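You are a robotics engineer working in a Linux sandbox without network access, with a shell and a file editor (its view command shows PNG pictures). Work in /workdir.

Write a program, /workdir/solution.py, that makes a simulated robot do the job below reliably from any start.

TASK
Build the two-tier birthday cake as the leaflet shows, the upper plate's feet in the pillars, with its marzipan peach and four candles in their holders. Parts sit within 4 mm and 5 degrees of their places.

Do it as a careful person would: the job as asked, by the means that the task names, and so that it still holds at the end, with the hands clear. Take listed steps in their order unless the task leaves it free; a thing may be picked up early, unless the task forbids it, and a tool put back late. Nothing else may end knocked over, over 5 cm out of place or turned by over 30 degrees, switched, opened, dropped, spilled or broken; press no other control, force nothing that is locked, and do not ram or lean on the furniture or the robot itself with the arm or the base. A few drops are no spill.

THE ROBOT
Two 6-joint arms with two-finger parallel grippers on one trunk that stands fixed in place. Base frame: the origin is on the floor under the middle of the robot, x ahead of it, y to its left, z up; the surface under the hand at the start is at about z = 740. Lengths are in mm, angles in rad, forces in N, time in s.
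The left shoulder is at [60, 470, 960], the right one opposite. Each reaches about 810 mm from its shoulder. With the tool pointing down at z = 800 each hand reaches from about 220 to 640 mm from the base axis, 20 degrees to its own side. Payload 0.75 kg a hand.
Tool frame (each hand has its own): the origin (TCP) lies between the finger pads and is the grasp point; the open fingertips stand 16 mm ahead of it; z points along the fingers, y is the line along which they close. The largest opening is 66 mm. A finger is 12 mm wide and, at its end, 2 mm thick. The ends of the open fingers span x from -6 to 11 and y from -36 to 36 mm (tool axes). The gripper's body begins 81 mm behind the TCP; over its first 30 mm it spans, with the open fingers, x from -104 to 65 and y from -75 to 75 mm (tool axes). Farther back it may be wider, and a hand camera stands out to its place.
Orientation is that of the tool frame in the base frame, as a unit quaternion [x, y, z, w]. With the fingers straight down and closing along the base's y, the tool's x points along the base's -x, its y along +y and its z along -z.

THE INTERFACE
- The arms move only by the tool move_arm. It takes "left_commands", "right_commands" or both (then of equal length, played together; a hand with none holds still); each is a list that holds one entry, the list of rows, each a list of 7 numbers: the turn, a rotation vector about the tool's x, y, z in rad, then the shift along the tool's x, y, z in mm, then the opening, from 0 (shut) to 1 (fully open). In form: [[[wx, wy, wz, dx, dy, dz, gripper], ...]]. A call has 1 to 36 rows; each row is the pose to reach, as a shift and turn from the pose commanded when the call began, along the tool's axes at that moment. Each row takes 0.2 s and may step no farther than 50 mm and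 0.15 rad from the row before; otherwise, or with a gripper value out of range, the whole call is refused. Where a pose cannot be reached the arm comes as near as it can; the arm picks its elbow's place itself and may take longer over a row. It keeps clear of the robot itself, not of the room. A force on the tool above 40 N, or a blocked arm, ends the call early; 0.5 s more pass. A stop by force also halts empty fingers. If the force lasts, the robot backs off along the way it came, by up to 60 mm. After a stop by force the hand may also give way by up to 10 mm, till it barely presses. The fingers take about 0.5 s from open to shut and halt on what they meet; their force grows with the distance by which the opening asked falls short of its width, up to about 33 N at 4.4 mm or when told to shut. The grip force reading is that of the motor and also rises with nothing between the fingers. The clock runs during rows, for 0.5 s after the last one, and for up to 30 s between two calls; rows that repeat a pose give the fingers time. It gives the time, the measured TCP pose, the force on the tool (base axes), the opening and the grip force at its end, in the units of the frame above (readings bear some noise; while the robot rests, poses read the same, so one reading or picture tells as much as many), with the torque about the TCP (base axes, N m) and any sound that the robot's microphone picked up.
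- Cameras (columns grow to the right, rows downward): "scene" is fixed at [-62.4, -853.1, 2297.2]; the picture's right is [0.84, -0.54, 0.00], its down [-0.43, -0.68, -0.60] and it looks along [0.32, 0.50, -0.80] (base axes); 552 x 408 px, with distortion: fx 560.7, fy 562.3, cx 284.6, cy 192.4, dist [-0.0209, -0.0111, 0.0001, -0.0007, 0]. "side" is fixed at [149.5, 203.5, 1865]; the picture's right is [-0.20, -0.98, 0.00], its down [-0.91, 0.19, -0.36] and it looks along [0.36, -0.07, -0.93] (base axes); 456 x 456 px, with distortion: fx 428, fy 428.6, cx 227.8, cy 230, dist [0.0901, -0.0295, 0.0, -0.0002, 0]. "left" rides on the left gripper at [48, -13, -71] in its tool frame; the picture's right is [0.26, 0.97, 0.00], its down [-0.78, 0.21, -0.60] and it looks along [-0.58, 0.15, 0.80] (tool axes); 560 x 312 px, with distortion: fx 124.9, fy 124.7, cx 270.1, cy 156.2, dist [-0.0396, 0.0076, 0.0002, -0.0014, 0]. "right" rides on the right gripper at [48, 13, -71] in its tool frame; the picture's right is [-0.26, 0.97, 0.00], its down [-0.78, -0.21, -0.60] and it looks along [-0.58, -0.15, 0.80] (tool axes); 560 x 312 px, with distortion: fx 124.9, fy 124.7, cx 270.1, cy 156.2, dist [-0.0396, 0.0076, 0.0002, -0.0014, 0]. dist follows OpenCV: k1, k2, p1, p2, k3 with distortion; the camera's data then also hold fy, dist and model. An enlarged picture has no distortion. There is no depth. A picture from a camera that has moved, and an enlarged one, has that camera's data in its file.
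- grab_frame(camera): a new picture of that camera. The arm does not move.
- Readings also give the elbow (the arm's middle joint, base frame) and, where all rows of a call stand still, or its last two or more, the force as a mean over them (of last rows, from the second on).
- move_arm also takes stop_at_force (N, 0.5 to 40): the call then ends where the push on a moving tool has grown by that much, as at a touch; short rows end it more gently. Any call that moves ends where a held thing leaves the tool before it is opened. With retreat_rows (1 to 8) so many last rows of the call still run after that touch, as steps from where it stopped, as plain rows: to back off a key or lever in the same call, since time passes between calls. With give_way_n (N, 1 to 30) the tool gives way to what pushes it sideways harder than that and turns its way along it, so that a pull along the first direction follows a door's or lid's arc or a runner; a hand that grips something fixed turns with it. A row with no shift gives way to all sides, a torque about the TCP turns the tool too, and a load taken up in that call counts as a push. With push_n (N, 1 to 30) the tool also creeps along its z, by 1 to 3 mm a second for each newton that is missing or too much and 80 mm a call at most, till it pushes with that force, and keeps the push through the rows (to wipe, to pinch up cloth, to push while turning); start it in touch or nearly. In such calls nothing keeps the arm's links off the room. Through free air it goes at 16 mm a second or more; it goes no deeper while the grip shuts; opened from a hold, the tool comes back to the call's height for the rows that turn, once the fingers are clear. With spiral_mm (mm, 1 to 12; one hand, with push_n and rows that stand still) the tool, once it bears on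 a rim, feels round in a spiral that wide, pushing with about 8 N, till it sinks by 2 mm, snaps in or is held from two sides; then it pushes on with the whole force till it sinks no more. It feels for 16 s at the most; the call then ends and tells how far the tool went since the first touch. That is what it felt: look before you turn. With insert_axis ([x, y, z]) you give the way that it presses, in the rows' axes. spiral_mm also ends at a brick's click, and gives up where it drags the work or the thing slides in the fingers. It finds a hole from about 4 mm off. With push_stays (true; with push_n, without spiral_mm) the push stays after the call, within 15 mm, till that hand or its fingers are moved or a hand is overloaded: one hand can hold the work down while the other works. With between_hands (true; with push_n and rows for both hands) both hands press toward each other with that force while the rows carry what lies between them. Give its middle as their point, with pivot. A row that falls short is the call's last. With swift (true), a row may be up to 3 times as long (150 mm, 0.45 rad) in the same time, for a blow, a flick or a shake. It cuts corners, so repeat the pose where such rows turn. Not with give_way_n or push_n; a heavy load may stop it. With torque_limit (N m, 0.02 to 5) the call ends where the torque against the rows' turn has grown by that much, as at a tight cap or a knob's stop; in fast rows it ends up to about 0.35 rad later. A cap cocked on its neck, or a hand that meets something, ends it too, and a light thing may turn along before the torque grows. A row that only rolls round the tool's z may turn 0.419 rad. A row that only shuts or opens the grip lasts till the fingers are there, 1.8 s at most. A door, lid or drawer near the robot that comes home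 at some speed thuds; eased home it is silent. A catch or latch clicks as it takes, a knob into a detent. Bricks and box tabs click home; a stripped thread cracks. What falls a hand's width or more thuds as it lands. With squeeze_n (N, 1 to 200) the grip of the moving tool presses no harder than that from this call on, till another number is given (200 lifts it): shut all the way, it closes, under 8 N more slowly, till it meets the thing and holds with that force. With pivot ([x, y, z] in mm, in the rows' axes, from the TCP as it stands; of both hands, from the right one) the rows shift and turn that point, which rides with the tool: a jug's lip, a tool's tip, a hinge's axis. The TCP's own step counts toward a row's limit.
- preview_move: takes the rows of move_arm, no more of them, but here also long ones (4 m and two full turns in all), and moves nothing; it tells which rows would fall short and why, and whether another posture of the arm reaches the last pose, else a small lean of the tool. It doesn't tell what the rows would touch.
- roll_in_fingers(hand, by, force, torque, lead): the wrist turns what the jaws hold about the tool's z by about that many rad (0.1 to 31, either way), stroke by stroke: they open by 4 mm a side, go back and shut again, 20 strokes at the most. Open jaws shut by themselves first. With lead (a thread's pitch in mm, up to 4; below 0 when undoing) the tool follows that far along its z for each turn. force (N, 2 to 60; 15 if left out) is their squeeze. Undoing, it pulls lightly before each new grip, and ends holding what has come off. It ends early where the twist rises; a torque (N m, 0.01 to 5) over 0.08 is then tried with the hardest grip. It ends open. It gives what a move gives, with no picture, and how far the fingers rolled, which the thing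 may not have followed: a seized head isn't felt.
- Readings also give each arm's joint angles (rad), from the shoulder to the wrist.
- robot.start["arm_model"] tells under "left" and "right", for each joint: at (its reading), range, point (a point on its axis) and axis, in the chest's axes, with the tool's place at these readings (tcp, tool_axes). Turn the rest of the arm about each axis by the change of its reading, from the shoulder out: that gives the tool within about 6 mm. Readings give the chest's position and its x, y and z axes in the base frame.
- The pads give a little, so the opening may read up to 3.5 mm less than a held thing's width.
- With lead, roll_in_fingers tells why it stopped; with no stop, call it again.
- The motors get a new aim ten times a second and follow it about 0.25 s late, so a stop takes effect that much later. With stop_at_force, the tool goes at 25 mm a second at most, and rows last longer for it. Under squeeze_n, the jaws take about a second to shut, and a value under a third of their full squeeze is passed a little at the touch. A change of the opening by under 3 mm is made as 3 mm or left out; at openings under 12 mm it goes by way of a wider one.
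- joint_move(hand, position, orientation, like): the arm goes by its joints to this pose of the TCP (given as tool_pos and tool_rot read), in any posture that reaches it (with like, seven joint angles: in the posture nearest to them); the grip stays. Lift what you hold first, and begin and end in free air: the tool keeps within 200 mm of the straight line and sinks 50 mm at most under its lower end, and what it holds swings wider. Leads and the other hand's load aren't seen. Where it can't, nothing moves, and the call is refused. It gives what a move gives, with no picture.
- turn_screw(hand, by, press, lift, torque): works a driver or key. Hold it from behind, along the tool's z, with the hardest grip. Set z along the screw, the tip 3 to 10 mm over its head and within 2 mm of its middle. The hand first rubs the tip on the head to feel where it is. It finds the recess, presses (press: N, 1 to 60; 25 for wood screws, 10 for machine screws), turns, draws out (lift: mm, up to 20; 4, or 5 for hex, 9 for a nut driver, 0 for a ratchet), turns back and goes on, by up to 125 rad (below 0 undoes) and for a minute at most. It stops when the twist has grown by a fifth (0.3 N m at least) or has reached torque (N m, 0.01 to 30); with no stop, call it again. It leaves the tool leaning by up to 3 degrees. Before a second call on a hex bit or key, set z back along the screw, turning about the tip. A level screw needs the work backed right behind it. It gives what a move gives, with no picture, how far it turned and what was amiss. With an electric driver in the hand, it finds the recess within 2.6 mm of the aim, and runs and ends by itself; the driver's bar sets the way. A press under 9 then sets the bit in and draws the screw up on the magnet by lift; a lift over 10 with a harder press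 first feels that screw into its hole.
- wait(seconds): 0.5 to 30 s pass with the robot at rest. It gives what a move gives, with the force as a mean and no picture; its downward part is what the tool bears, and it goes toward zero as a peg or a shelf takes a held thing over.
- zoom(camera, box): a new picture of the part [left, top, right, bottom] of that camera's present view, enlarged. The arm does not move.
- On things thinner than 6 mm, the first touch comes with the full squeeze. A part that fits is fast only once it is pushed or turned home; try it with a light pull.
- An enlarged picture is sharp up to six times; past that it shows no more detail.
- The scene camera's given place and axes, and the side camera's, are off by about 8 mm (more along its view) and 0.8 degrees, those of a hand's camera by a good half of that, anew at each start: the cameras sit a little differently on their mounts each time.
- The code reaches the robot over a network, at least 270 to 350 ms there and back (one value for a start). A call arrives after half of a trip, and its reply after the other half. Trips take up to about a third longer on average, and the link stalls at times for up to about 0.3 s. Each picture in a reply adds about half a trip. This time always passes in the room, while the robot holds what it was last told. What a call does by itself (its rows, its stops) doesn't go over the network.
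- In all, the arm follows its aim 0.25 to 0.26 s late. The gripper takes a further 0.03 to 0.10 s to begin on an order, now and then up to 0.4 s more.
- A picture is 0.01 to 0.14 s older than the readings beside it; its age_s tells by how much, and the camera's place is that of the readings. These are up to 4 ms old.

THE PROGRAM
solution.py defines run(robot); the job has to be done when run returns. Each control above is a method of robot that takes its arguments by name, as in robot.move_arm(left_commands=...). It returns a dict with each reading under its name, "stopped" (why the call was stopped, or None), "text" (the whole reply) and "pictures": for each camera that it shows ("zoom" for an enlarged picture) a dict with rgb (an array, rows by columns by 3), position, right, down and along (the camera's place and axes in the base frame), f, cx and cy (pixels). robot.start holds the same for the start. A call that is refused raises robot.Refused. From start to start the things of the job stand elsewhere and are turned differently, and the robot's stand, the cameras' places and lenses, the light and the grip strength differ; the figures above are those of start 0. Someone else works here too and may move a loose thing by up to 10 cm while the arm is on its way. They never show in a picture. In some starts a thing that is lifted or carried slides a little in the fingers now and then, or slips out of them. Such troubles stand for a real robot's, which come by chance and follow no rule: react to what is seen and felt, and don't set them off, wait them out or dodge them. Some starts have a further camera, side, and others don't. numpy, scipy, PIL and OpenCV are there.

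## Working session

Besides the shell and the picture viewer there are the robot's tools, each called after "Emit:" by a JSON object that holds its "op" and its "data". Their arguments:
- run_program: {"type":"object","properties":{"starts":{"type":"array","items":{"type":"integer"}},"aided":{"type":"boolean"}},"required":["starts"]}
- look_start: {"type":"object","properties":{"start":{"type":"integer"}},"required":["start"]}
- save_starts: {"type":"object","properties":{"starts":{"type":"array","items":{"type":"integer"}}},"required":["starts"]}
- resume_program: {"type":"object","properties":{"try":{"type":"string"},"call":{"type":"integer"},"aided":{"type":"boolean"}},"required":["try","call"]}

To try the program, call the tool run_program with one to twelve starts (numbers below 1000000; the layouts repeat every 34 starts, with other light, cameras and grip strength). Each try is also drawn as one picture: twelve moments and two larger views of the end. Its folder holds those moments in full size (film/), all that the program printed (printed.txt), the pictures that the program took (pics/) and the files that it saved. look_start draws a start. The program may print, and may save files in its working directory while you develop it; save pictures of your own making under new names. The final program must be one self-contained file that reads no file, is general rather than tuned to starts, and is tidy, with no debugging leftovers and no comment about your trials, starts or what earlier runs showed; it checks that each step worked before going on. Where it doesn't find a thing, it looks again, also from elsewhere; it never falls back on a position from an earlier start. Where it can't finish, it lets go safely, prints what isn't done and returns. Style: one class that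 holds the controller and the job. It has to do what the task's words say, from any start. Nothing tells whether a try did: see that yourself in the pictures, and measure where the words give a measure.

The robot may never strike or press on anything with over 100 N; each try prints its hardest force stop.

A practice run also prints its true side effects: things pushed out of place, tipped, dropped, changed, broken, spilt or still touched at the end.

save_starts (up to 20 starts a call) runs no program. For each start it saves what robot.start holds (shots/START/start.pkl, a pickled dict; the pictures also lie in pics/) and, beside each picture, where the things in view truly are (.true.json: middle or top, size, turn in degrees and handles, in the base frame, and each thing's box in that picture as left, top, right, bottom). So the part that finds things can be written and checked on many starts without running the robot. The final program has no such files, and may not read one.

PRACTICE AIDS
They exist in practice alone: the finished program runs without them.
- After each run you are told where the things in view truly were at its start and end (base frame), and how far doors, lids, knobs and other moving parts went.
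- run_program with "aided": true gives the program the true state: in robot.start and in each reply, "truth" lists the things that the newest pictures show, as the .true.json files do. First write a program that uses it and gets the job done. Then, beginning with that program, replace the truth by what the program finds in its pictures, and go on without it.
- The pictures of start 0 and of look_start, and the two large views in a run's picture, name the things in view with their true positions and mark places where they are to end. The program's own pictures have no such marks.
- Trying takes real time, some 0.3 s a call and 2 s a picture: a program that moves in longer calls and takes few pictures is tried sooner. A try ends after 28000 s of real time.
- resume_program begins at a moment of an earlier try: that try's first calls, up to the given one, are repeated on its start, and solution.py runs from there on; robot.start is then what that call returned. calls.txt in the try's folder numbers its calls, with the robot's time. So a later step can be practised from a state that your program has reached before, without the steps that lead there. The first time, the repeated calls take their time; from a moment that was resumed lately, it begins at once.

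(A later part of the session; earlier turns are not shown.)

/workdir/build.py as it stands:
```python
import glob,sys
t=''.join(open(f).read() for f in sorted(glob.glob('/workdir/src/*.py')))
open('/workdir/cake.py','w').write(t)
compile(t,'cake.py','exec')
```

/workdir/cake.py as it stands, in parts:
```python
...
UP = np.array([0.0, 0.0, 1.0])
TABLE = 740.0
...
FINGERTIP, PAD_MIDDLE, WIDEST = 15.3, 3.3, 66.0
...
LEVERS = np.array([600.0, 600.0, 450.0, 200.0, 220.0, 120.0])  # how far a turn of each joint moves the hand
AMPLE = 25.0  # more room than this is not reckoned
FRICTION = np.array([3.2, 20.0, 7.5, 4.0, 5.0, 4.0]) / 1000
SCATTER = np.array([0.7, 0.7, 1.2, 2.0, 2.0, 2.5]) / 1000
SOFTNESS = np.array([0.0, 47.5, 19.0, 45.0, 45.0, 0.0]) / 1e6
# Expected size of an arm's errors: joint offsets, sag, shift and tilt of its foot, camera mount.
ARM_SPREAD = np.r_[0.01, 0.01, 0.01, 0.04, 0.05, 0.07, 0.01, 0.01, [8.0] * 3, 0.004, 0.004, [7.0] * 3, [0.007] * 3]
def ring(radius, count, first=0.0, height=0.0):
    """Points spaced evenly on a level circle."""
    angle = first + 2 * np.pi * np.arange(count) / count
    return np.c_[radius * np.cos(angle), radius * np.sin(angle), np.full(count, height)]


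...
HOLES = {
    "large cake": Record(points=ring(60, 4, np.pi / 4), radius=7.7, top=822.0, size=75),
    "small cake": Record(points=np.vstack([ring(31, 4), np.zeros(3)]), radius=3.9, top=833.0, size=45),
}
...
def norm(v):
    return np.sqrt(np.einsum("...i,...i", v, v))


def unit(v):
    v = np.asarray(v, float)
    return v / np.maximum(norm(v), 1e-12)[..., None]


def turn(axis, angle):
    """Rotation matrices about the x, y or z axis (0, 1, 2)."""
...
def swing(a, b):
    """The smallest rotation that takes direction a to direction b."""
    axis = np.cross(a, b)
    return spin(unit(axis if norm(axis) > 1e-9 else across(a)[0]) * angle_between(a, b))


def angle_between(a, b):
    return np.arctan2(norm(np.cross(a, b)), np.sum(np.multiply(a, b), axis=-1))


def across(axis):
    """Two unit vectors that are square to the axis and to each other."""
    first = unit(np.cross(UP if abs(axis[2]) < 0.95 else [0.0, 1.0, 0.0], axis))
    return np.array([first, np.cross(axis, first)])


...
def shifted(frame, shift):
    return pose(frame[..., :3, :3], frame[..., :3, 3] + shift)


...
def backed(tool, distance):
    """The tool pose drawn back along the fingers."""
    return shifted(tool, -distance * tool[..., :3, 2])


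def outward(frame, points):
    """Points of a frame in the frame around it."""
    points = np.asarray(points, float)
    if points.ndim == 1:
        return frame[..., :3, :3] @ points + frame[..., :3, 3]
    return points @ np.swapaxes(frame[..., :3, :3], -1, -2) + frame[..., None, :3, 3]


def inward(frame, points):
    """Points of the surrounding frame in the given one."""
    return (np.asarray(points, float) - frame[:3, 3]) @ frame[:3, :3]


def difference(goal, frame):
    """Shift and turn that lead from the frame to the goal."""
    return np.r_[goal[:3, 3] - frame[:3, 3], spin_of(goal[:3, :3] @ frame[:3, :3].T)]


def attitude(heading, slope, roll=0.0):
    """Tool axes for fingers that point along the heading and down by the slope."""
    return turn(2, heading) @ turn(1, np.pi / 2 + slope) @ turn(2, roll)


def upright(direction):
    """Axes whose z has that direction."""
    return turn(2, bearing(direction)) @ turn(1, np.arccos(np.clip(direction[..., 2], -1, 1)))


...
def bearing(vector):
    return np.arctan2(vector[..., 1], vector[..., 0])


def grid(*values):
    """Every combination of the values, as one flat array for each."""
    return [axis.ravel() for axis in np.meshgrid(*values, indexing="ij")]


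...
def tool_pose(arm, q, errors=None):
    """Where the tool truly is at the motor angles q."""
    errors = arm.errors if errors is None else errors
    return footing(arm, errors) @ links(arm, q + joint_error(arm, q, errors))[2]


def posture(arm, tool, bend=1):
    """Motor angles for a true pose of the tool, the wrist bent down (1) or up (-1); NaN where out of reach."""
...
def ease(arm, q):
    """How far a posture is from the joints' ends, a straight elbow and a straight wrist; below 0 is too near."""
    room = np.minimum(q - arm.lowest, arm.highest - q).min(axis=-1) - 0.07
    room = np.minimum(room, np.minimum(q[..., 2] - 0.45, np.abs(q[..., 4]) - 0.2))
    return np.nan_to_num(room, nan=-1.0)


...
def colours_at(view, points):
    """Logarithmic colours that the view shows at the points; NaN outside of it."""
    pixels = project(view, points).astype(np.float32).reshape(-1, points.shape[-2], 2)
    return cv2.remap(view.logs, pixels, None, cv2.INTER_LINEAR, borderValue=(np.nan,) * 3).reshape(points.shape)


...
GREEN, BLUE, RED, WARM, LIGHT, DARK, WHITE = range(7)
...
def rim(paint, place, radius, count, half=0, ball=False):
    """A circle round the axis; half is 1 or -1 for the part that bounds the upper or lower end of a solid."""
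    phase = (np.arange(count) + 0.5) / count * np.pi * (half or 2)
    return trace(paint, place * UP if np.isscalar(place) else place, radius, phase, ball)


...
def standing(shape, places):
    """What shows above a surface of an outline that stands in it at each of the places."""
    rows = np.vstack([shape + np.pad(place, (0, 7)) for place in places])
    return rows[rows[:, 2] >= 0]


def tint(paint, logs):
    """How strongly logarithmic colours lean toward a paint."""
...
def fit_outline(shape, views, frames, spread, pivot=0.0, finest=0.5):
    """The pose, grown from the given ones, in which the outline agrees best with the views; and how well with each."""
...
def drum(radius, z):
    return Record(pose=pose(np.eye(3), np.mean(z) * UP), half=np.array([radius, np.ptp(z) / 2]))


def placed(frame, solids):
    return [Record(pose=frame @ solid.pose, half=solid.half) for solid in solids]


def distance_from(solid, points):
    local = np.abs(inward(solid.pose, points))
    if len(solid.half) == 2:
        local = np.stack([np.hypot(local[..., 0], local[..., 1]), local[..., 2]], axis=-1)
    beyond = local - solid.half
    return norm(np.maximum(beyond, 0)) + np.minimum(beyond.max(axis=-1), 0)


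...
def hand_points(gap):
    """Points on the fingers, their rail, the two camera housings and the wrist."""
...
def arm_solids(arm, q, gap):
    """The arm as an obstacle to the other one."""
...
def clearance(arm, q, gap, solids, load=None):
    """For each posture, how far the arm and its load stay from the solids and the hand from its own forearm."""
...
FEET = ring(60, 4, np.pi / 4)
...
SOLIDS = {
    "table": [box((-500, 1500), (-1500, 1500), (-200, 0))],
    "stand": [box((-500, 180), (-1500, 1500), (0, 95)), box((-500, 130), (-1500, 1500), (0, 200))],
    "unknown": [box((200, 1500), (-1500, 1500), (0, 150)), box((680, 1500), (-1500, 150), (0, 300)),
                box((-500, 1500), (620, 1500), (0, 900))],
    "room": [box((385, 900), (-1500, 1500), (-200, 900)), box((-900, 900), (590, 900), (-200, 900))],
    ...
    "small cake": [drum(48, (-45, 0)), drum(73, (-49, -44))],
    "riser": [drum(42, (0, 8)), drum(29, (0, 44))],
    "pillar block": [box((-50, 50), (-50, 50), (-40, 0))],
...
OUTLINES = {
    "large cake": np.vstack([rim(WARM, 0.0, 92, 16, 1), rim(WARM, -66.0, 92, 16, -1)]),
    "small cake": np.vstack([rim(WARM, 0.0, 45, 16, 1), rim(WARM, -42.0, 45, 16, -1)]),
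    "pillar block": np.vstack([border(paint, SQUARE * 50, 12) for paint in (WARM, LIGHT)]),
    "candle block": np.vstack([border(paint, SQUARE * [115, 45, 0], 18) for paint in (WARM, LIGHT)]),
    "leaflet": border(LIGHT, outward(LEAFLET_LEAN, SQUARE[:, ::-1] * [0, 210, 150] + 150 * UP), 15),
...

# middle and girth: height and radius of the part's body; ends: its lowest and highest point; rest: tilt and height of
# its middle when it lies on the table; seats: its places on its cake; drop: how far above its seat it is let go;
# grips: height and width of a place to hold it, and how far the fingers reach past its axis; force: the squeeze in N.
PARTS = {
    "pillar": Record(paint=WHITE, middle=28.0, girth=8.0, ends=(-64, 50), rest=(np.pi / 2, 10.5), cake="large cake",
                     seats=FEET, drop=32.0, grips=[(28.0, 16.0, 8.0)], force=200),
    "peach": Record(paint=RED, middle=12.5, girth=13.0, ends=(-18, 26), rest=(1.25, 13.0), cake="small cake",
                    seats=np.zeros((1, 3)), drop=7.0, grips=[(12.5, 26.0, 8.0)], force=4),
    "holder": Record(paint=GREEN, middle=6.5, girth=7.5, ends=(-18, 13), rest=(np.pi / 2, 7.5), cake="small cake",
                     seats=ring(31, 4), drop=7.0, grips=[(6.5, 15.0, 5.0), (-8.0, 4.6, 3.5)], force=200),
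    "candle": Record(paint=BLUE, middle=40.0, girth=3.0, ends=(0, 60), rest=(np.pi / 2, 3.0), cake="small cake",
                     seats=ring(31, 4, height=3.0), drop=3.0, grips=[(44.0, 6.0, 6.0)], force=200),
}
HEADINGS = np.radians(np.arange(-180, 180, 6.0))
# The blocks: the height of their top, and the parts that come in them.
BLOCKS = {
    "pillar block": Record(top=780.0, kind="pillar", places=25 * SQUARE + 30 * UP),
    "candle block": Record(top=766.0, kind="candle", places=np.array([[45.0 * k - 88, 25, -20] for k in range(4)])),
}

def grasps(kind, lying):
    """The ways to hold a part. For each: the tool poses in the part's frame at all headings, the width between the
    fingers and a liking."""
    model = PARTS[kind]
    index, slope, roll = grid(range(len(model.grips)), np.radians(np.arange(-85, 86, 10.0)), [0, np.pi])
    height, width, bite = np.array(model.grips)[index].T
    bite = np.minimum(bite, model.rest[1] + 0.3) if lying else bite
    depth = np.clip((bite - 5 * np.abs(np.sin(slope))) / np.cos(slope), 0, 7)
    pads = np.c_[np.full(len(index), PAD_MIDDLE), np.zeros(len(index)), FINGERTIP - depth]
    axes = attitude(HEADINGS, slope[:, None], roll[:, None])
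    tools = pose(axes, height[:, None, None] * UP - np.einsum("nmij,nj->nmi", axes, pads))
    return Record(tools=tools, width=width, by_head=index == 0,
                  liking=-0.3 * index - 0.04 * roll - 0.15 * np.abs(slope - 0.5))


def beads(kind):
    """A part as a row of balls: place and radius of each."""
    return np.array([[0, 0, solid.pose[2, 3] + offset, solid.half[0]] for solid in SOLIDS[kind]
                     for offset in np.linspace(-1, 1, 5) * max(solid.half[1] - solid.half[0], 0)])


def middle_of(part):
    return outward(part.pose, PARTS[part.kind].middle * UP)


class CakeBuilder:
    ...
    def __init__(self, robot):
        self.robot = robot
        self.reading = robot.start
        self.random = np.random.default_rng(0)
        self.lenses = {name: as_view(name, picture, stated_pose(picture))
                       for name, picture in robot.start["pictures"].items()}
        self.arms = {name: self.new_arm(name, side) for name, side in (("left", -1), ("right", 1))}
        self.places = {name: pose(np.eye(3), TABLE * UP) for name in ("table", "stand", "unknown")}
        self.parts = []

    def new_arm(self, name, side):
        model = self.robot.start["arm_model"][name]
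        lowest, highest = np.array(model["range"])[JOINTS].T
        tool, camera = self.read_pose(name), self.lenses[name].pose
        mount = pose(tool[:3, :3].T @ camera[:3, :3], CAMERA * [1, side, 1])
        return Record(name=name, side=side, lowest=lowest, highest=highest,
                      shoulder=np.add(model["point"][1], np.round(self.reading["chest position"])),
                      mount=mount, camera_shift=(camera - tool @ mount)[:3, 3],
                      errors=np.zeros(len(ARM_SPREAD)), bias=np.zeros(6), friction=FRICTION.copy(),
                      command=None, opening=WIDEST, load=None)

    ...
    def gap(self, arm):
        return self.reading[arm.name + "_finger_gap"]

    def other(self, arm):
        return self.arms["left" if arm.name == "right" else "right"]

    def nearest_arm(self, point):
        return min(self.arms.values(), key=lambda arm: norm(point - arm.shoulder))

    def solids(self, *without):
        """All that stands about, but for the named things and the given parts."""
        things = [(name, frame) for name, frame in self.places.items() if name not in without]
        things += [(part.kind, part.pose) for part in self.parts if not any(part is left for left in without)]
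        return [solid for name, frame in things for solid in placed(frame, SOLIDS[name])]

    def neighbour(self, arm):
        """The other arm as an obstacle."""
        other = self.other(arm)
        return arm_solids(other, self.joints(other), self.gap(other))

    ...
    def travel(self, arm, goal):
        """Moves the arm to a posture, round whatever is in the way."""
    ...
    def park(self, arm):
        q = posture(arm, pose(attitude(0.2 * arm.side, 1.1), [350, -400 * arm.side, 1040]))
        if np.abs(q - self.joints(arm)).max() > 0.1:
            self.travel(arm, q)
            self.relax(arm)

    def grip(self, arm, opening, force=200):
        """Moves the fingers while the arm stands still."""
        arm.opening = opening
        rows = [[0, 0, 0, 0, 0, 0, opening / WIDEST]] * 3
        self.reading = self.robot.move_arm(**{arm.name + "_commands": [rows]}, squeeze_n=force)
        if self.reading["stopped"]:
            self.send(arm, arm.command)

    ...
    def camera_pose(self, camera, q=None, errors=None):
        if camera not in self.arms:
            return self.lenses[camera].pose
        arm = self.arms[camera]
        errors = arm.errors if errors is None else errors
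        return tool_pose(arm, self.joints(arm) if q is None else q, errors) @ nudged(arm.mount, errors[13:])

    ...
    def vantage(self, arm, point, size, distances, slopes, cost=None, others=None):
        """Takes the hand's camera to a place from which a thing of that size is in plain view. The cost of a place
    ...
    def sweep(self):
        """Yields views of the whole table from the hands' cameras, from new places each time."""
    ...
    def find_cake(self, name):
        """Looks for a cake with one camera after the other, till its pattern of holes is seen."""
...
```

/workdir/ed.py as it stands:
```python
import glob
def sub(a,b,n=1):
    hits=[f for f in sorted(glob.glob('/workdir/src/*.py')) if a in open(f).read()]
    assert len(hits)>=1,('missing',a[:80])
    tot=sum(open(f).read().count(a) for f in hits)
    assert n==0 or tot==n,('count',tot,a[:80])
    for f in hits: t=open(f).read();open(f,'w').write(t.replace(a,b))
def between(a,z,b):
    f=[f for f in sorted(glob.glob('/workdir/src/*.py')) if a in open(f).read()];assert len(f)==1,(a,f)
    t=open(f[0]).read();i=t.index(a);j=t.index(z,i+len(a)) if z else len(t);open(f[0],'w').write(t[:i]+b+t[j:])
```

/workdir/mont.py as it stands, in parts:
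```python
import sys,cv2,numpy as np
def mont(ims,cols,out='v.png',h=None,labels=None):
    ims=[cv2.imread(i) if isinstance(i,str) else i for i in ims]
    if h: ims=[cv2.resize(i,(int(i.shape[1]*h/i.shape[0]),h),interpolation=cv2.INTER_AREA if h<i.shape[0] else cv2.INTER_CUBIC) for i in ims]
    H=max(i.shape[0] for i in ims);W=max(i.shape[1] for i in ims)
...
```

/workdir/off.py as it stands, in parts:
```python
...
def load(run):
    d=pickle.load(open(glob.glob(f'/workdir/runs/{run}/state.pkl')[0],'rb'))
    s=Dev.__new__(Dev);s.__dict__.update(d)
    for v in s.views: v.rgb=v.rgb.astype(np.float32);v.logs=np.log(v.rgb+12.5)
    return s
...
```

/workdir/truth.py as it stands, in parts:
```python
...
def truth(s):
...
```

```bash
cd /workdir && cat >> src/50_survey.py <<'E'

    def survey(self):
        """Calibrates the arms and finds out what stands on the table."""
        for arm in self.arms.values():
            self.park(arm)
        for name in HOLES:
            self.find_cake(name)
        self.calibrate()
        self.places["room"] = pose(np.eye(3), self.places["large cake"][:3, 3])
        self.places["riser"] = self.places["small cake"]
        views = list(self.sweep())
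        self.places["leaflet"] = self.spot("leaflet", OUTLINES["leaflet"], views, TABLE, np.linspace(-0.6, 0.6, 13))[0]
        for name, block in BLOCKS.items():
            shape = np.vstack([OUTLINES[name], standing(OUTLINES[block.kind], block.places)[::3]])
            guess = self.spot(name, shape, views, block.top, HEADINGS[::2])[0]
            views += next(self.close_views(guess[:3, 3], 100))
            self.places[name], shares = fit_outline(shape, views[-2:], guess, [8, 8, 0, 0, 0, 0.05], finest=1.0)
            if shares.max() < 0.35:
                raise RuntimeError(f"the {name} was not found")
            for part, place in zip(self.of_kind(block.kind), block.places):
                part.pose, part.sure = self.places[name] @ pose(np.eye(3), place), True
        del self.places["unknown"]
        for kind in PARTS:
            self.search(kind, views)

    def of_kind(self, kind):
        return [part for part in self.parts if part.kind == kind]

    def close_views(self, point, size):
        """Yields two, three and four close views of a place, each from another side."""
        arm, views = self.nearest_arm(point), []

        def sameness(q, lines, lengths):
            return lengths / 250 + sum(2 * np.clip(1 - angle_between(lines, point - view.pose[:3, 3]), 0, 1)
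                                       for view in views)

        self.park(self.other(arm))
        for _ in range(4):
            self.vantage(arm, point, size, (100 + size, 280 + size), (0.6, 1.45), sameness)
            views.append(self.look(arm.name, point, size + 10))
            if len(views) > 1:
                yield views

    def blots(self, kind, views):
        """Places where the views show something of a part's colour and size, the likeliest first."""
        model, cell = PARTS[kind], 2.5
        x, y = np.meshgrid(np.arange(200, 850, cell), self.places["room"][1, 3] + np.arange(-620, 590, cell))
        points = np.dstack([x, y, np.full(x.shape, TABLE)])
        for solid in self.solids("table", "stand", "room", "leaflet", *self.parts):
            points[..., 2][distance_from(solid, points * [1, 1, 0] + solid.pose[2, 3] * UP) < 0] = np.nan
            points[..., 2] = np.nan_to_num(points[..., 2], nan=solid.pose[2, 3] + solid.half[-1])
        points += model.rest[1] * UP
        body, around = (cv2.getStructuringElement(cv2.MORPH_ELLIPSE, (int(size / cell) | 1,) * 2)
                        for size in (model.girth, 45))
        found = []
        for view in views:
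            image = np.nan_to_num(tint(model.paint, colours_at(view, points)), nan=20.0)
            image = image if model.paint == WHITE else image.clip(0)
            image = cv2.morphologyEx(cv2.morphologyEx(image, cv2.MORPH_TOPHAT, around), cv2.MORPH_OPEN, body)
            image = cv2.GaussianBlur(np.where(image < 10, image, 0), (0, 0), model.girth / cell / 2)
            peaks = (image == ndimage.maximum_filter(image, 7)) & (image > 0.25)
            for strength, point in zip(image[peaks], points[peaks]):
                beam = np.linspace(point, view.pose[:3, 3], 60)
                if all(distance_from(solid, beam).min() > 0 for solid in self.solids(*self.parts)):
                    found.append((strength, point))
        return [point for _, point in sorted(found, key=lambda blot: -blot[0])]

    def search(self, kind, views):
        """Finds the missing parts of a kind, by a close look at whatever resembles them in the views."""
        tried = []
        for point in self.blots(kind, views):
            missing = [part for part in self.of_kind(kind) if part.pose is None]
            if not missing or len(tried) >= 8:
                return
            known = [solid for part in self.of_kind(kind) if part.pose is not None
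                     for solid in placed(part.pose, SOLIDS[kind])]
            if all(norm(point - old) > 15 for old in tried) and all(distance_from(old, point) > 8 for old in known):
                tried.append(point)
                missing[0].pose = pose(np.eye(3), point - PARTS[kind].middle * UP)
                self.study(missing[0])

    def match(self, part, views, frames, shift, tilt):
        """Fits the outline of a part, as far as it does not stick in something, to the views."""
        shape = OUTLINES[part.kind]
        if np.ndim(frames) == 2:
            points = outward(frames, shape[:, :3])
            shape = shape[np.min([distance_from(solid, points) for solid in self.solids("table", part)], axis=0) > -1.5]
        return fit_outline(shape, views, frames, [shift] * 3 + [tilt] * 3, PARTS[part.kind].middle)

    def guesses(self, part, views):
        """Poses of a part, turned every way, about the places near it where the views agree on its colour."""
        model = PARTS[part.kind]
        points = middle_of(part) + self.random.normal(size=(30000, 3)) * [18, 18, 12]
        values = np.array([np.nan_to_num(tint(model.paint, colours_at(view, points))) for view in views])
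        values = np.sort(values - np.median(values, axis=1, keepdims=True).clip(0), axis=0)[-2].clip(0.02, 1.5)
        values *= np.min([distance_from(solid, points) for solid in self.solids(part)], axis=0) > 0.6 * model.girth
        middles = self.random.choice(points, 1500, p=values ** 4 / np.sum(values ** 4))
        axes = unit(self.random.normal(size=(1500, 3)) * np.tile([[1, 1, 1], [1, 1, 0.05]], (750, 1)))
        return pose(upright(axes), middles - model.middle * axes)

    def study(self, part):
        """Finds out exactly how a part lies. One that is not there counts as missing."""
        model = PARTS[part.kind]
        for views in self.close_views(middle_of(part), 20 + np.ptp(model.ends) / 2):
            frame, shares = max((self.match(part, views, frames, 3.0, 0.2)
                                 for frames in (part.pose, self.guesses(part, views))), key=lambda fit: fit[1].sum())
            if np.sort(shares)[-2] > 0.56 - 0.06 * len(views):
                part.pose, part.sure = frame, True
                return
            if shares.max() < 0.1 * len(views):
                break
        part.pose = None
E
cat > src/60_parts.py <<'E'

    # ------------------------------------------------------------ planning

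    def seat(self, kind, index):
        """The pose in which a part rests in one of its seats."""
        model = PARTS[kind]
        return pose(np.eye(3), outward(self.places[model.cake], model.seats[index]))

    def free_seats(self, kind):
        """The empty seats for a kind of part, those first that the others would be in the way of."""
        free = set(range(len(PARTS[kind].seats))) - {part.seat for part in self.of_kind(kind)}
        shoulder = self.nearest_arm(self.places["large cake"][:3, 3]).shoulder
        return sorted(free, key=lambda index: -norm(self.seat(kind, index)[:3, 3] - shoulder))

    def holds_for(self, kind, index):
        """All ways for an arm to hold a part, each rated by how well it serves at the seat."""
        model = PARTS[kind]
        frame, ways = shifted(self.seat(kind, index), model.drop * UP), []
        for arm, grip in itertools.product(self.arms.values(), model.grips):
            way = grasps(*grip)
            way.arm, way.at_seat = arm, rate(arm, frame @ way.tools, way.width, self.solids("table"))[0].max(axis=1)
            ways.append(way)
        return ways

    def best_take(self, part, frame, ways, enough):
        """The best way to take a part that lies like that. Its worth is over 2 if it also serves at the seat."""
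        best = Record(worth=-np.inf)
        for way in ways:
            scores, postures = rate(way.arm, frame @ way.tools, way.width, self.solids("table", part))
            use = np.where(way.at_seat >= enough, 2.5 + way.at_seat + way.liking, way.for_table)
            worth = np.where(scores >= 0, scores + use[:, None], -np.inf)
            choice = np.unravel_index(worth.argmax(), worth.shape)
            if worth[choice] > best.worth:
                best = Record(worth=worth[choice], part=part, arm=way.arm, width=way.width,
                              tool=way.tools[choice], postures=postures[choice])
        return best

    def best_put(self, arm, frame):
        """How well the arm can bring its load to a pose, turned about its axis at will, and in which postures."""
        tools = frame @ pose(turn(2, HEADINGS), np.zeros(3)) @ np.linalg.inv(arm.load.pose)
        scores, postures = rate(arm, tools, arm.load.width, self.solids("table"))
        return scores.max(), postures[scores.argmax()]

    # ------------------------------------------------------------ handling parts

    def fill(self, kind):
        """Seats all parts of a kind. One that can't be taken as its seat needs it is first laid down another way."""
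        for index in self.free_seats(kind):
            for attempt in range(5):
                ways = self.holds_for(kind, index)
                enough = np.clip(max(way.at_seat.max() for way in ways) - 0.2 - 0.15 * attempt, 0.2, 0.75)
                arm = self.fetch(kind, ways, enough)
                score, postures = self.best_put(arm, shifted(self.seat(kind, index), PARTS[kind].drop * UP))
                if score >= enough - 0.15:
                    self.insert(arm, index, postures)
                    break
                self.lay_down(arm, ways, enough)
            else:
                raise RuntimeError(f"no hand can bring a {kind} to its seat")

    def fetch(self, kind, ways, enough):
        """Picks up the handiest loose part of a kind. Returns the arm that holds it."""
        for part in self.parts:
            if part.pose is not None and not part.sure:
                self.study(part)
        if any(part.pose is None for part in self.of_kind(kind)):
            self.search(kind, list(self.sweep()))
        takes = [self.best_take(part, part.pose, ways, enough) for part in self.of_kind(kind)
                 if part.pose is not None and part.seat is None]
        take = max(takes, key=lambda option: option.worth, default=None)
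        if take is None or take.worth == -np.inf:
            raise RuntimeError(f"no {kind} is within reach")
        self.pick(take)
        return take.arm

    def pick(self, take):
        arm, part, model = take.arm, take.part, PARTS[take.part.kind]
        self.park(self.other(arm))
        self.grip(arm, take.width + SPARE)
        self.travel(arm, take.postures[BEHIND])
        part.sure = False
        view = self.look(arm.name, middle_of(part), 30)
        frame, shares = self.match(part, [view], part.pose, 1.5, 0.0)
        sideways = across(unit(middle_of(part) - view.pose[:3, 3]))
        shift = sideways @ (frame - part.pose)[:3, 3] @ sideways
        if shares[0] < 0.2 or norm(shift) > 4:
            raise RuntimeError(f"the {part.kind} does not lie as it did")
        part.pose = shifted(part.pose, shift)
        arm.way_out = self.tool(arm)
        self.glide(arm, part.pose @ take.tool, within=0.9)
        self.grip(arm, 0, model.force)
        if not -4 < self.gap(arm) - take.width < 3:
            raise RuntimeError(f"the {arm.name} hand missed the {part.kind}")
        tool = self.tool(arm)
        arm.load = Record(kind=part.kind, part=part, width=take.width,
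                          pose=between_pads(np.linalg.inv(tool) @ part.pose, model.middle))
        part.pose, part.seat, arm.way_out = None, None, shifted(tool, LIFT * UP)
        self.withdraw(arm)

    def withdraw(self, arm):
        """Leaves a narrow place by the way that was noted on coming there."""
        goal, arm.way_out = arm.way_out, None
        self.glide(arm, goal)

    def release(self, arm):
        """Lets go of a part and draws the fingers back from it."""
        load, tool = arm.load, self.tool(arm)
        load.part.pose, load.part.sure, arm.load = tool @ load.pose, False, None
        self.grip(arm, load.width + SPARE)
        arm.way_out = backed(tool, STANDOFF)
        self.withdraw(arm)

    def lay_down(self, arm, ways=(), enough=0.0):
        """Lays the load on a free spot of the table, if possible so that it can be taken from there to its seat."""
        load, model = arm.load, PARTS[arm.load.kind]
        spots = np.c_[self.random.uniform([250, -350], [600, 450], (400, 2)), np.full(400, TABLE + model.rest[1] + 1)]
        room = np.min([distance_from(solid, spots) for solid in self.solids("table")], axis=0)
        spots = spots[np.argsort(np.abs(spots[:, 1]) / 10 - room.clip(0, 60 + np.ptp(model.ends) / 2))[:40]]
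        options = []
        for spot, heading in zip(spots, 2.4 * np.arange(len(spots))):
            axes = turn(2, heading) @ turn(1, model.rest[0])
            frame = pose(axes, spot - model.middle * axes[:, 2])
            score, postures = self.best_put(arm, frame)
            if score >= 0:
                options.append((score / 2 + max(self.best_take(load.part, frame, ways, enough).worth, 0), postures))
            if sum(worth > 4 for worth, _ in options) >= 2:
                break
        if not options:
            raise RuntimeError(f"there is no place to lay the {load.kind} down")
        postures = max(options, key=lambda option: option[0])[1]
        self.park(self.other(arm))
        self.travel(arm, postures[ABOVE])
        arm.way_out = self.tool(arm)
        self.glide(arm, tool_pose(arm, postures[THERE]), within=1.5)
        self.release(arm)

    def watch(self, arm, postures, point, size, slopes):
        """Brings the other hand's camera to where it sees the arm at work at a point, from the side."""
        own = self.camera_pose(arm.name, postures[THERE])[:3, 3]
        others = self.neighbour(self.other(arm))
        others += [solid for q in postures for solid in arm_solids(arm, q, self.gap(arm))]

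        def sameness(q, lines, lengths):
            return lengths / 200 + 1.5 * np.cos(bearing(lines) - bearing(point - own)) ** 2

        self.grip(self.other(arm), WIDEST)
        self.vantage(self.other(arm), point, size, (100 + size, 400 + size), slopes, sameness, others)

    def both_views(self, point, margin):
        return [self.look(name, point, margin) for name in self.arms]

    def track(self, name, views):
        """Follows a cake that may have slid a little, by its empty holes and by what stands in the others."""
        old, model = self.places[name], HOLES[name]
        seated = [part for part in self.parts if part.seat is not None and PARTS[part.kind].cake == name]
        places = np.array([inward(old, part.pose[:3, 3]) for part in seated]).reshape(-1, 3)
        shape = [standing(OUTLINES[part.kind], [place])[::3] for part, place in zip(seated, places)]
        shape += [rim(DARK, hole, model.radius, 24) for hole in model.points if np.all(norm(places - hole) > 10)]
        new, shares = fit_outline(np.vstack(shape), views, old, [4, 4, 0, 0, 0, 0.04])
        if shares.max() < 0.3:
            raise RuntimeError(f"the {name} is not where it was")
        self.places[name] = new
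        for part in seated:
            part.pose = new @ np.linalg.inv(old) @ part.pose

    def sight_load(self, arm, play):
        """Sees with both cameras how a part sits in the hand. Returns the views."""
        load, tool = arm.load, self.tool(arm)
        ends = PARTS[load.kind].ends
        views = self.both_views(outward(tool @ load.pose, (np.mean(ends) - 5) * UP), np.ptp(ends) / 2 + 12)
        frame, shares = self.match(load.part, views, tool @ load.pose, play, 0.05 * play)
        if shares.min() < 0.12 or shares.mean() < 0.25:
            raise RuntimeError(f"the {load.kind} can't be made out in the hand")
        load.pose = np.linalg.inv(tool) @ frame
        return views

    def insert(self, arm, index, postures):
        """Puts the load into a seat, guided by both cameras."""
        load, part, model = arm.load, arm.load.part, PARTS[arm.load.kind]
        top, size = self.places[model.cake][:3, 3], HOLES[model.cake].size
        self.watch(arm, postures, self.seat(load.kind, index)[:3, 3] + 15 * UP, size, (0.45, 0.8))
        self.track(model.cake, [self.look(self.other(arm).name, top, size)])
        seat = self.seat(load.kind, index)[:3, 3]

        def over_seat(height):
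            frame = self.tool(arm) @ load.pose
            return pose(swing(frame[:3, 2], UP) @ frame[:3, :3], seat + height * UP) @ np.linalg.inv(load.pose)

        self.travel(arm, postures[ABOVE])
        arm.way_out = self.tool(arm)
        for play in (3.0, 1.2):
            self.sight_load(arm, play)
            self.glide(arm, over_seat(model.depth + 4), within=0.5)
        for height in np.linspace(model.depth - 4, model.drop, int((model.depth - model.drop) / 12) + 2):
            goal = over_seat(height)
            self.glide(arm, goal, learn=False)
            if (self.tool(arm) - goal)[2, 3] > 4:
                raise RuntimeError(f"the {load.kind} does not go into its seat")
        self.release(arm)
        part.pose = pose(np.eye(3), seat)
        self.check_seat(part, index, self.both_views(middle_of(part), np.ptp(model.ends) / 2 + 8))

    def check_seat(self, part, index, views):
        """Notes a part as seated if the views show that it is."""
        part.seat, part.sure = None, False
        frame, shares = self.match(part, views, part.pose, 3.0, 0.04)
        if shares.max() < 0.3:
            raise RuntimeError(f"the {part.kind} is not to be seen in its seat")
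        part.pose, part.sure = frame, True
        if norm(middle_of(part) - outward(self.seat(part.kind, index), PARTS[part.kind].middle * UP)) > 2.5:
            raise RuntimeError(f"the {part.kind} is not home in its seat")
        part.seat = index
E
python3 - <<'E'
from ed import *
sub('''        self.parts = []
''','''        self.parts = [Record(kind=kind, pose=None, sure=False, seat=None) for kind in PARTS for _ in PARTS[kind].seats]
''')
sub("command=None, opening=WIDEST, load=None)","command=None, opening=WIDEST, load=None, way_out=None)")
sub('''        things += [(part.kind, part.pose) for part in self.parts if not any(part is left for left in without)]
''','''        things += [(part.kind, part.pose) for part in self.parts
                   if part.pose is not None and not any(part is left for left in without)]
''')
sub('''"riser": [drum(42, (0, 8)), drum(29, (0, 44))],''','''"riser": [drum(42, (-93, -85)), drum(29, (-93, -49))],''')
sub('''            points[..., 2][distance_from(solid, points * [1, 1, 0] + solid.pose[2, 3] * UP) < 0] = np.nan
            points[..., 2] = np.nan_to_num(points[..., 2], nan=solid.pose[2, 3] + solid.half[-1])
''','''            over = distance_from(solid, points * [1, 1, 0] + solid.pose[2, 3] * UP) < 0
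            points[over, 2] = points[over, 2].clip(solid.pose[2, 3] + solid.half[-1])
''')
sub('''        """Moves the fingers while the arm stands still."""
        arm.opening = opening
''','''        """Moves the fingers while the arm stands still."""
        if opening == arm.opening:
            return
        arm.opening = opening
''')
sub('''AMPLE = 25.0  # more room than this is not reckoned
''','''AMPLE = 25.0  # more room than this is not reckoned
SPARE = 9.0  # how much wider than a part the fingers open
STANDOFF, LIFT = 40.0, 48.0  # how far behind and above a grasp the free air begins
THERE, BEHIND, ABOVE = range(3)
''')
between('''# middle and girth''','''HEADINGS =''','''# middle and girth: height and radius of the part's body; ends: its lowest and highest point; rest: tilt and height of
# its middle when it lies on the table; seats: its places on its cake; depth: how deep it goes in; drop: how far above
# its seat it is let go; grips: height and width of a place to hold it, and how far the fingers reach past its axis;
# force: the squeeze in N.
PARTS = {
    "pillar": Record(paint=WHITE, middle=28.0, girth=8.0, ends=(-64, 50), rest=(np.pi / 2, 10.5), cake="large cake",
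                     seats=FEET, depth=64.0, drop=32.0, grips=[(28.0, 16.0, 8.0)], force=200),
    "peach": Record(paint=RED, middle=12.5, girth=13.0, ends=(-18, 26), rest=(1.25, 13.0), cake="small cake",
                    seats=np.zeros((1, 3)), depth=18.0, drop=5.0, grips=[(12.5, 26.0, 8.0)], force=4),
    "holder": Record(paint=GREEN, middle=6.5, girth=7.5, ends=(-18, 13), rest=(np.pi / 2, 7.5), cake="small cake",
                     seats=ring(31, 4), depth=18.0, drop=7.0, grips=[(6.5, 15.0, 6.0), (-8.0, 4.6, 3.5)], force=200),
    "candle": Record(paint=BLUE, middle=40.0, girth=3.0, ends=(0, 60), rest=(np.pi / 2, 3.0), cake="small cake",
                     seats=ring(31, 4, height=3.0), depth=10.0, drop=3.0, grips=[(44.0, 6.0, 7.0), (44.0, 6.0, 3.5)],
                     force=200),
}
''')
between('''def grasps(kind''','''def beads(''','''def grasps(height, width, bite):
    """The tool poses in a part's frame that hold it at one place, in rows of one slope and roll; and for each row a
    liking for work at a seat and for laying the part on the table."""
    slope, roll = grid(np.radians(np.arange(-85, 86, 10.0)), [0, np.pi])
    depth = np.clip((bite - 5 * np.abs(np.sin(slope))) / np.cos(slope), 0, 7)
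    pads = np.c_[np.full(len(slope), PAD_MIDDLE), np.zeros(len(slope)), FINGERTIP - depth]
    axes = attitude(HEADINGS, slope[:, None], roll[:, None])
    return Record(tools=pose(axes, height * UP - np.einsum("nmij,nj->nmi", axes, pads)), width=width,
                  liking=0.1 * (bite - 7) - 0.06 * roll - 0.2 * np.abs(slope - 0.5),
                  for_table=0.1 * (bite - 7) - 0.5 * slope ** 2)


def rate(arm, tools, width, solids):
    """How well the arm can hold a thing at each tool pose, come there along its fingers and leave upward (below 0: not
    at all); and the postures there, behind and above."""
    stages = np.stack([tools, backed(tools, STANDOFF), shifted(tools, LIFT * UP)], axis=-3)
    q = np.array([posture(arm, stages, bend) for bend in (1, -1)])
    easy = np.minimum(ease(arm, q).min(axis=-1), 0.8 - np.ptp(q, axis=-2).max(axis=-1))
    lowest = (tools[..., 2, :3] @ hand_points(width + SPARE).T).min(axis=-1) + tools[..., 2, 3]
    room = np.where((easy > 0) & (lowest > TABLE - 2.5), AMPLE, -np.inf)
    for stage, slack in ((THERE, 0), (BEHIND, 0), (ABOVE, 0)):
        good = room > -2
        room[good] = np.minimum(room[good], clearance(arm, q[good][:, stage], width + SPARE, solids) - slack)
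    scores = np.where(room > -2, np.minimum((room + 2) / 10, 1) * (0.7 + easy.clip(0, 0.3)), -1.0)
    return scores.max(axis=0), np.where((scores[0] >= scores[1])[..., None, None], q[0], q[1])


def between_pads(frame, middle):
    """A part's pose in the tool frame once the closing fingers have centred it."""
    axis = unit(frame[:3, 2] * [1, 0, 1])
    return pose(swing(frame[:3, 2], axis) @ frame[:3, :3], outward(frame, middle * UP) * [1, 0, 1] - middle * axis)


''')
sub('''    for stage, slack in ((THERE, 0), (BEHIND, 0), (ABOVE, 0)):''','''    for stage in (THERE, BEHIND, ABOVE):''')
sub("width + SPARE, solids) - slack)","width + SPARE, solids))")
E
echo >> src/35_things.py; python3 build.py
cat > dev.py <<'E'
import sys,pickle,time,traceback,copy,os
from cake import *
import cake
np.set_printoptions(precision=2,suppress=True,linewidth=200)
R=np.radians
def fmt(F,mid=0): return f"{outward(F,mid*UP).round(1).tolist()} t{np.degrees(angle_between(F[:3,2],UP)):.1f}@{np.degrees(bearing(F[:3,2])):.0f}"
class Count:
    def __init__(s,r,n=0): s.r=r;s.n=n;s.start=r.start;s.Refused=r.Refused
    def __getattr__(s,k):
        def f(**a):
            s.n+=1;r=getattr(s.r,k)(**a)
            if r.get('stopped'): print(f'  #{s.n} STOP',r['stopped'][:110])
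            for w in ('thud','click','crack','sound'):
                if w in r['text']: print(f'  #{s.n} SOUND',[l for l in r['text'].split('\n') if w in l][0][:100]);break
            if 'truth' in r: s.truth=r['truth']
            return r
        return f
class Dev(CakeBuilder):
    def __init__(s,robot,run=None):
        if run:
            s.__dict__.update(pickle.load(open(f'/workdir/runs/{run}','rb')));s.robot=Count(robot,s.calls);s.views=[];s.reading=robot.start;s.t0=time.time();s.fits=[];return
        s.t0=time.time();s.views=[];s.tag='';s.fits=[]
        super().__init__(Count(robot))
        s.L,s.R=s.arms['left'],s.arms['right']
    def p(s,*a): print(f'#{getattr(getattr(s,"robot",0),"n",0)} v{len(s.views)}',*a,flush=True)
    def look(s,*a,**k):
        v=super().look(*a,**k);f=sys._getframe(1)
        while f.f_code.co_name in('both_views','close_views','<listcomp>'): f=f.f_back
        v.id=len(s.views);w=copy.copy(v);w.rgb=v.rgb.round().astype(np.uint8);w.logs=None;w.tag=s.tag or f.f_code.co_name;w.tools={n:s.tool(a) for n,a in s.arms.items()};w.gaps={n:s.gap(a) for n,a in s.arms.items()};s.views.append(w)
        return v
    def adjust(s,S):
        s.mis=super().adjust(S);s.nS=len(S);return s.mis
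    def calibrate(s):
        try: super().calibrate()
        finally: s.p('calibrated',s.nS,round(s.mis,2),[s.places[n][:2,3] for n in HOLES])
    def match(s,part,views,frames,*a,**k):
        F,sh=super().match(part,views,frames,*a,**k);m=PARTS[part.kind].middle;f=sys._getframe(1)
        while f.f_code.co_name[0]=='<': f=f.f_back
        s.fits.append((part.kind,[v.id for v in views],F,frames if np.ndim(frames)==2 else None,f.f_code.co_name))
        s.p(f' f{len(s.fits)-1}',f.f_code.co_name,part.kind,fmt(F,m),sh,'d',(outward(F,m*UP)-outward(frames,m*UP)).round(1) if np.ndim(frames)==2 else 'global');return F,sh
    def track(s,n,*a):
        o=s.places[n];r=super().track(n,*a);s.p(' track',n,difference(s.places[n],o)[[0,1,2,5]]*[1,1,1,57.3]);return r
    def pick(s,t):
        T=t.part.pose@t.tool
        s.p('PICK',t.part.kind,t.arm.name,fmt(t.part.pose,PARTS[t.part.kind].middle),f'worth {t.worth:.2f} w{t.width} slope {np.degrees(np.arcsin(-T[2,2])):.0f} inpart {np.degrees(np.arcsin(-t.tool[2,2])):.0f} head {np.degrees(bearing(T[:3,2])):.0f} camup {t.tool[2,0]>0}')
        try: super().pick(t)
        finally: s.p(' gap',s.gap(t.arm),s.reading[t.arm.name+'_grip_force'])
    def insert(s,arm,index,Q):
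        T=tool_pose(arm,Q[0]);s.p('INSERT',arm.load.kind,index,f'head {np.degrees(bearing(T[:3,2])):.0f}',s.seat(arm.load.kind,index)[:3,3],Q[0])
        super().insert(arm,index,Q);s.mark()
    def release(s,arm):
        s.p(' release',fmt(s.tool(arm)@arm.load.pose));super().release(arm)
    def glide(s,arm,goal,*a,**k):
        super().glide(arm,goal,*a,**k)
        if k.get('learn')==False or k.get('within',9)<1: s.p('  at',(s.tool(arm)-goal)[:3,3].round(1),np.degrees(norm(difference(goal,s.tool(arm))[3:])).round(1))
    def mark(s):
        s.calls=s.robot.n;pickle.dump({k:v for k,v in s.__dict__.items() if k not in('robot','views','fits')},open(f'm{s.calls}.pkl','wb'));s.p('MARK',round(time.time()-s.t0),'s cpu',round(time.process_time()))
    def save(s,name='state.pkl'):
        s.calls=s.robot.n;pickle.dump({k:v for k,v in s.__dict__.items() if k!='robot'},open(name,'wb'))
E
sed -i 's/np.log(v.rgb+12.5)/np.log(v.rgb+12)/' off.py
cat > t1.py <<'E'
from off import *
from truth import truth
for k in (18,10,7):
  s=load(f'030_start{k}');V=[v for v in s.views if v.tag=='sweep'];T=truth(k)
  s.parts=[Record(kind=kind, pose=None, sure=False, seat=None) for kind in PARTS for _ in PARTS[kind].seats]
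  s.places['room']=pose(np.eye(3),s.places['large cake'][:3,3])
  for n,b in BLOCKS.items():
    sh=np.vstack([OUTLINES[n],standing(OUTLINES[b.kind],b.places)[::3]])
    s.places[n]=s.spot(n,sh,V,b.top,HEADINGS[::2])[0]
    for part, place in zip(s.of_kind(b.kind), b.places): part.pose, part.sure = s.places[n] @ pose(np.eye(3), place), True
  s.places['leaflet']=s.spot('leaflet',OUTLINES['leaflet'],V,TABLE,np.linspace(-.6,.6,13))[0];del s.places['unknown']
  for kind in PARTS:
    t=time.time();B=s.blots(kind,V);print(k,kind,len(B),round(time.time()-t,1),np.round(B[:9]).astype(int).tolist())
  t=time.time();W=s.holds_for('pillar',s.free_seats('pillar')[0]);print([w.at_seat.max() for w in W],time.time()-t)
  t=time.time();print([s.best_take(p,p.pose,W,.75).worth for p in s.of_kind('pillar')],time.time()-t)
E
python3 t1.py
```

```text
18 pillar 216 0.2 [[238, -595, 750], [370, -595, 750], [310, -595, 750], [342, -595, 750], [438, -595, 750], [472, -595, 750], [472, 160, 750], [625, -595, 750], [602, -595, 750]]
18 peach 3 0.1 [[715, -240, 753], [715, -230, 753], [715, -230, 753]]
18 holder 11 0.1 [[432, -130, 748], [475, -230, 748], [430, -130, 748], [472, -230, 748], [405, -182, 748], [430, -130, 748], [472, -230, 748], [472, -230, 748], [680, -145, 748]]
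18 candle 7 0.1 [[585, -280, 743], [562, -272, 769], [568, -280, 769], [562, -225, 769], [558, -322, 769], [562, -232, 769], [558, -327, 769]]
[np.float64(0.8482986587865422), np.float64(0.9191545478213894)] 0.08229923248291016
[np.float64(3.700272546567233), np.float64(4.4264077460260705), np.float64(4.4264077460260705), np.float64(4.4264077460260705)] 0.9606130123138428
10 pillar 260 0.2 [[600, 104, 834], [598, 26, 834], [445, 64, 834], [670, -206, 750], [502, 439, 844], [235, -539, 750], [515, 449, 844], [505, 451, 844], [260, -539, 750]]
10 peach 2 0.2 [[650, -156, 753], [652, -161, 753]]
10 holder 12 0.2 [[378, -66, 748], [618, -54, 748], [368, 69, 748], [578, -199, 748], [618, -56, 748], [370, 69, 748], [368, 69, 748], [368, 69, 748], [368, 69, 748]]
10 candle 13 0.1 [[518, -66, 743], [522, -121, 743], [495, -246, 769], [528, -174, 743], [485, -101, 769], [488, -154, 769], [492, -204, 769], [530, -229, 743], [498, -254, 769]]
[np.float64(1.0), np.float64(0.9268626019131556)] 0.10450291633605957
[np.float64(4.587266462599716), np.float64(4.587266462599716), np.float64(4.587266462599716), np.float64(4.577826952360397)] 1.0662710666656494
7 pillar 288 0.3 [[242, -590, 750], [222, -590, 750], [278, -590, 750], [380, -590, 750], [400, -590, 750], [575, 427, 800], [450, -590, 750], [480, -590, 750], [475, -590, 750]]
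7 peach 1 0.1 [[468, -383, 753]]
7 holder 18 0.2 [[440, -23, 748], [440, -28, 748], [402, -105, 748], [440, -25, 748], [590, -93, 748], [572, -100, 748], [442, -28, 748], [442, -28, 748], [588, -423, 748]]
7 candle 13 0.1 [[678, -105, 743], [628, -225, 769], [642, -178, 769], [648, -138, 769], [615, -273, 769], [648, -143, 769], [632, -190, 769], [620, -238, 769], [605, -285, 769]]
[np.float64(0.8481076658703588), np.float64(0.9169870716282797)] 0.08257818222045898
[np.float64(4.431914088945386), np.float64(3.700346879520852), np.float64(4.431914088945386), np.float64(4.431914088945386)] 0.8733060359954834
```

```bash
cd /workdir && ls runs/025_start13/pics runs/026_start13/pics | grep png | tr '\n' ' '; python3 - <<'E'
import pickle,numpy as np
from off import *
a=pickle.load(open('runs/025_start13/state.pkl','rb'))['views'];b=pickle.load(open('runs/026_start13/state.pkl','rb'))['views']
V=[v for v in a if v.camera=='left']+b[:4]
mont([v.rgb[:,:,::-1].astype(np.uint8).copy() for v in V],3,h=280)
E
```

```text
379_scene.png 380_side.png 383_scene.png 384_side.png 385_zoom.png 388_scene.png 389_side.png 391_scene.png 392_side.png 395_scene.png 396_side.png 399_scene.png 400_side.png 411_scene.png 412_side.png 415_scene.png 416_side.png 417_zoom.png 420_scene.png 421_side.png 423_scene.png 424_side.png 426_scene.png 427_side.png 430_scene.png 431_side.png 432_zoom.png 434_scene.png 435_side.png 437_scene.png 438_side.png 439_zoom.png 440_left.png 457_scene.png 458_side.png 459_zoom.png 460_left.png 478_scene.png 479_side.png 482_scene.png 483_side.png 484_zoom.png 485_zoom.png 487_scene.png 488_side.png 491_scene.png 492_side.png 495_scene.png 496_side.png 498_scene.png 499_side.png 500_zoom.png 501_zoom.png 504_scene.png 505_side.png 506_zoom.png 507_zoom.png 514_scene.png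 515_side.png 516_zoom.png 517_zoom.png 528_scene.png 529_side.png 530_scene.png 531_side.png 540_zoom.png 544_zoom.png 550_zoom.png 559_zoom.png 565_zoom.png 566_zoom.png 567_zoom.png 575_zoom.png 578_zoom.png 584_zoom.png 594_zoom.png 602_zoom.png 603_zoom.png 604_zoom.png 
```

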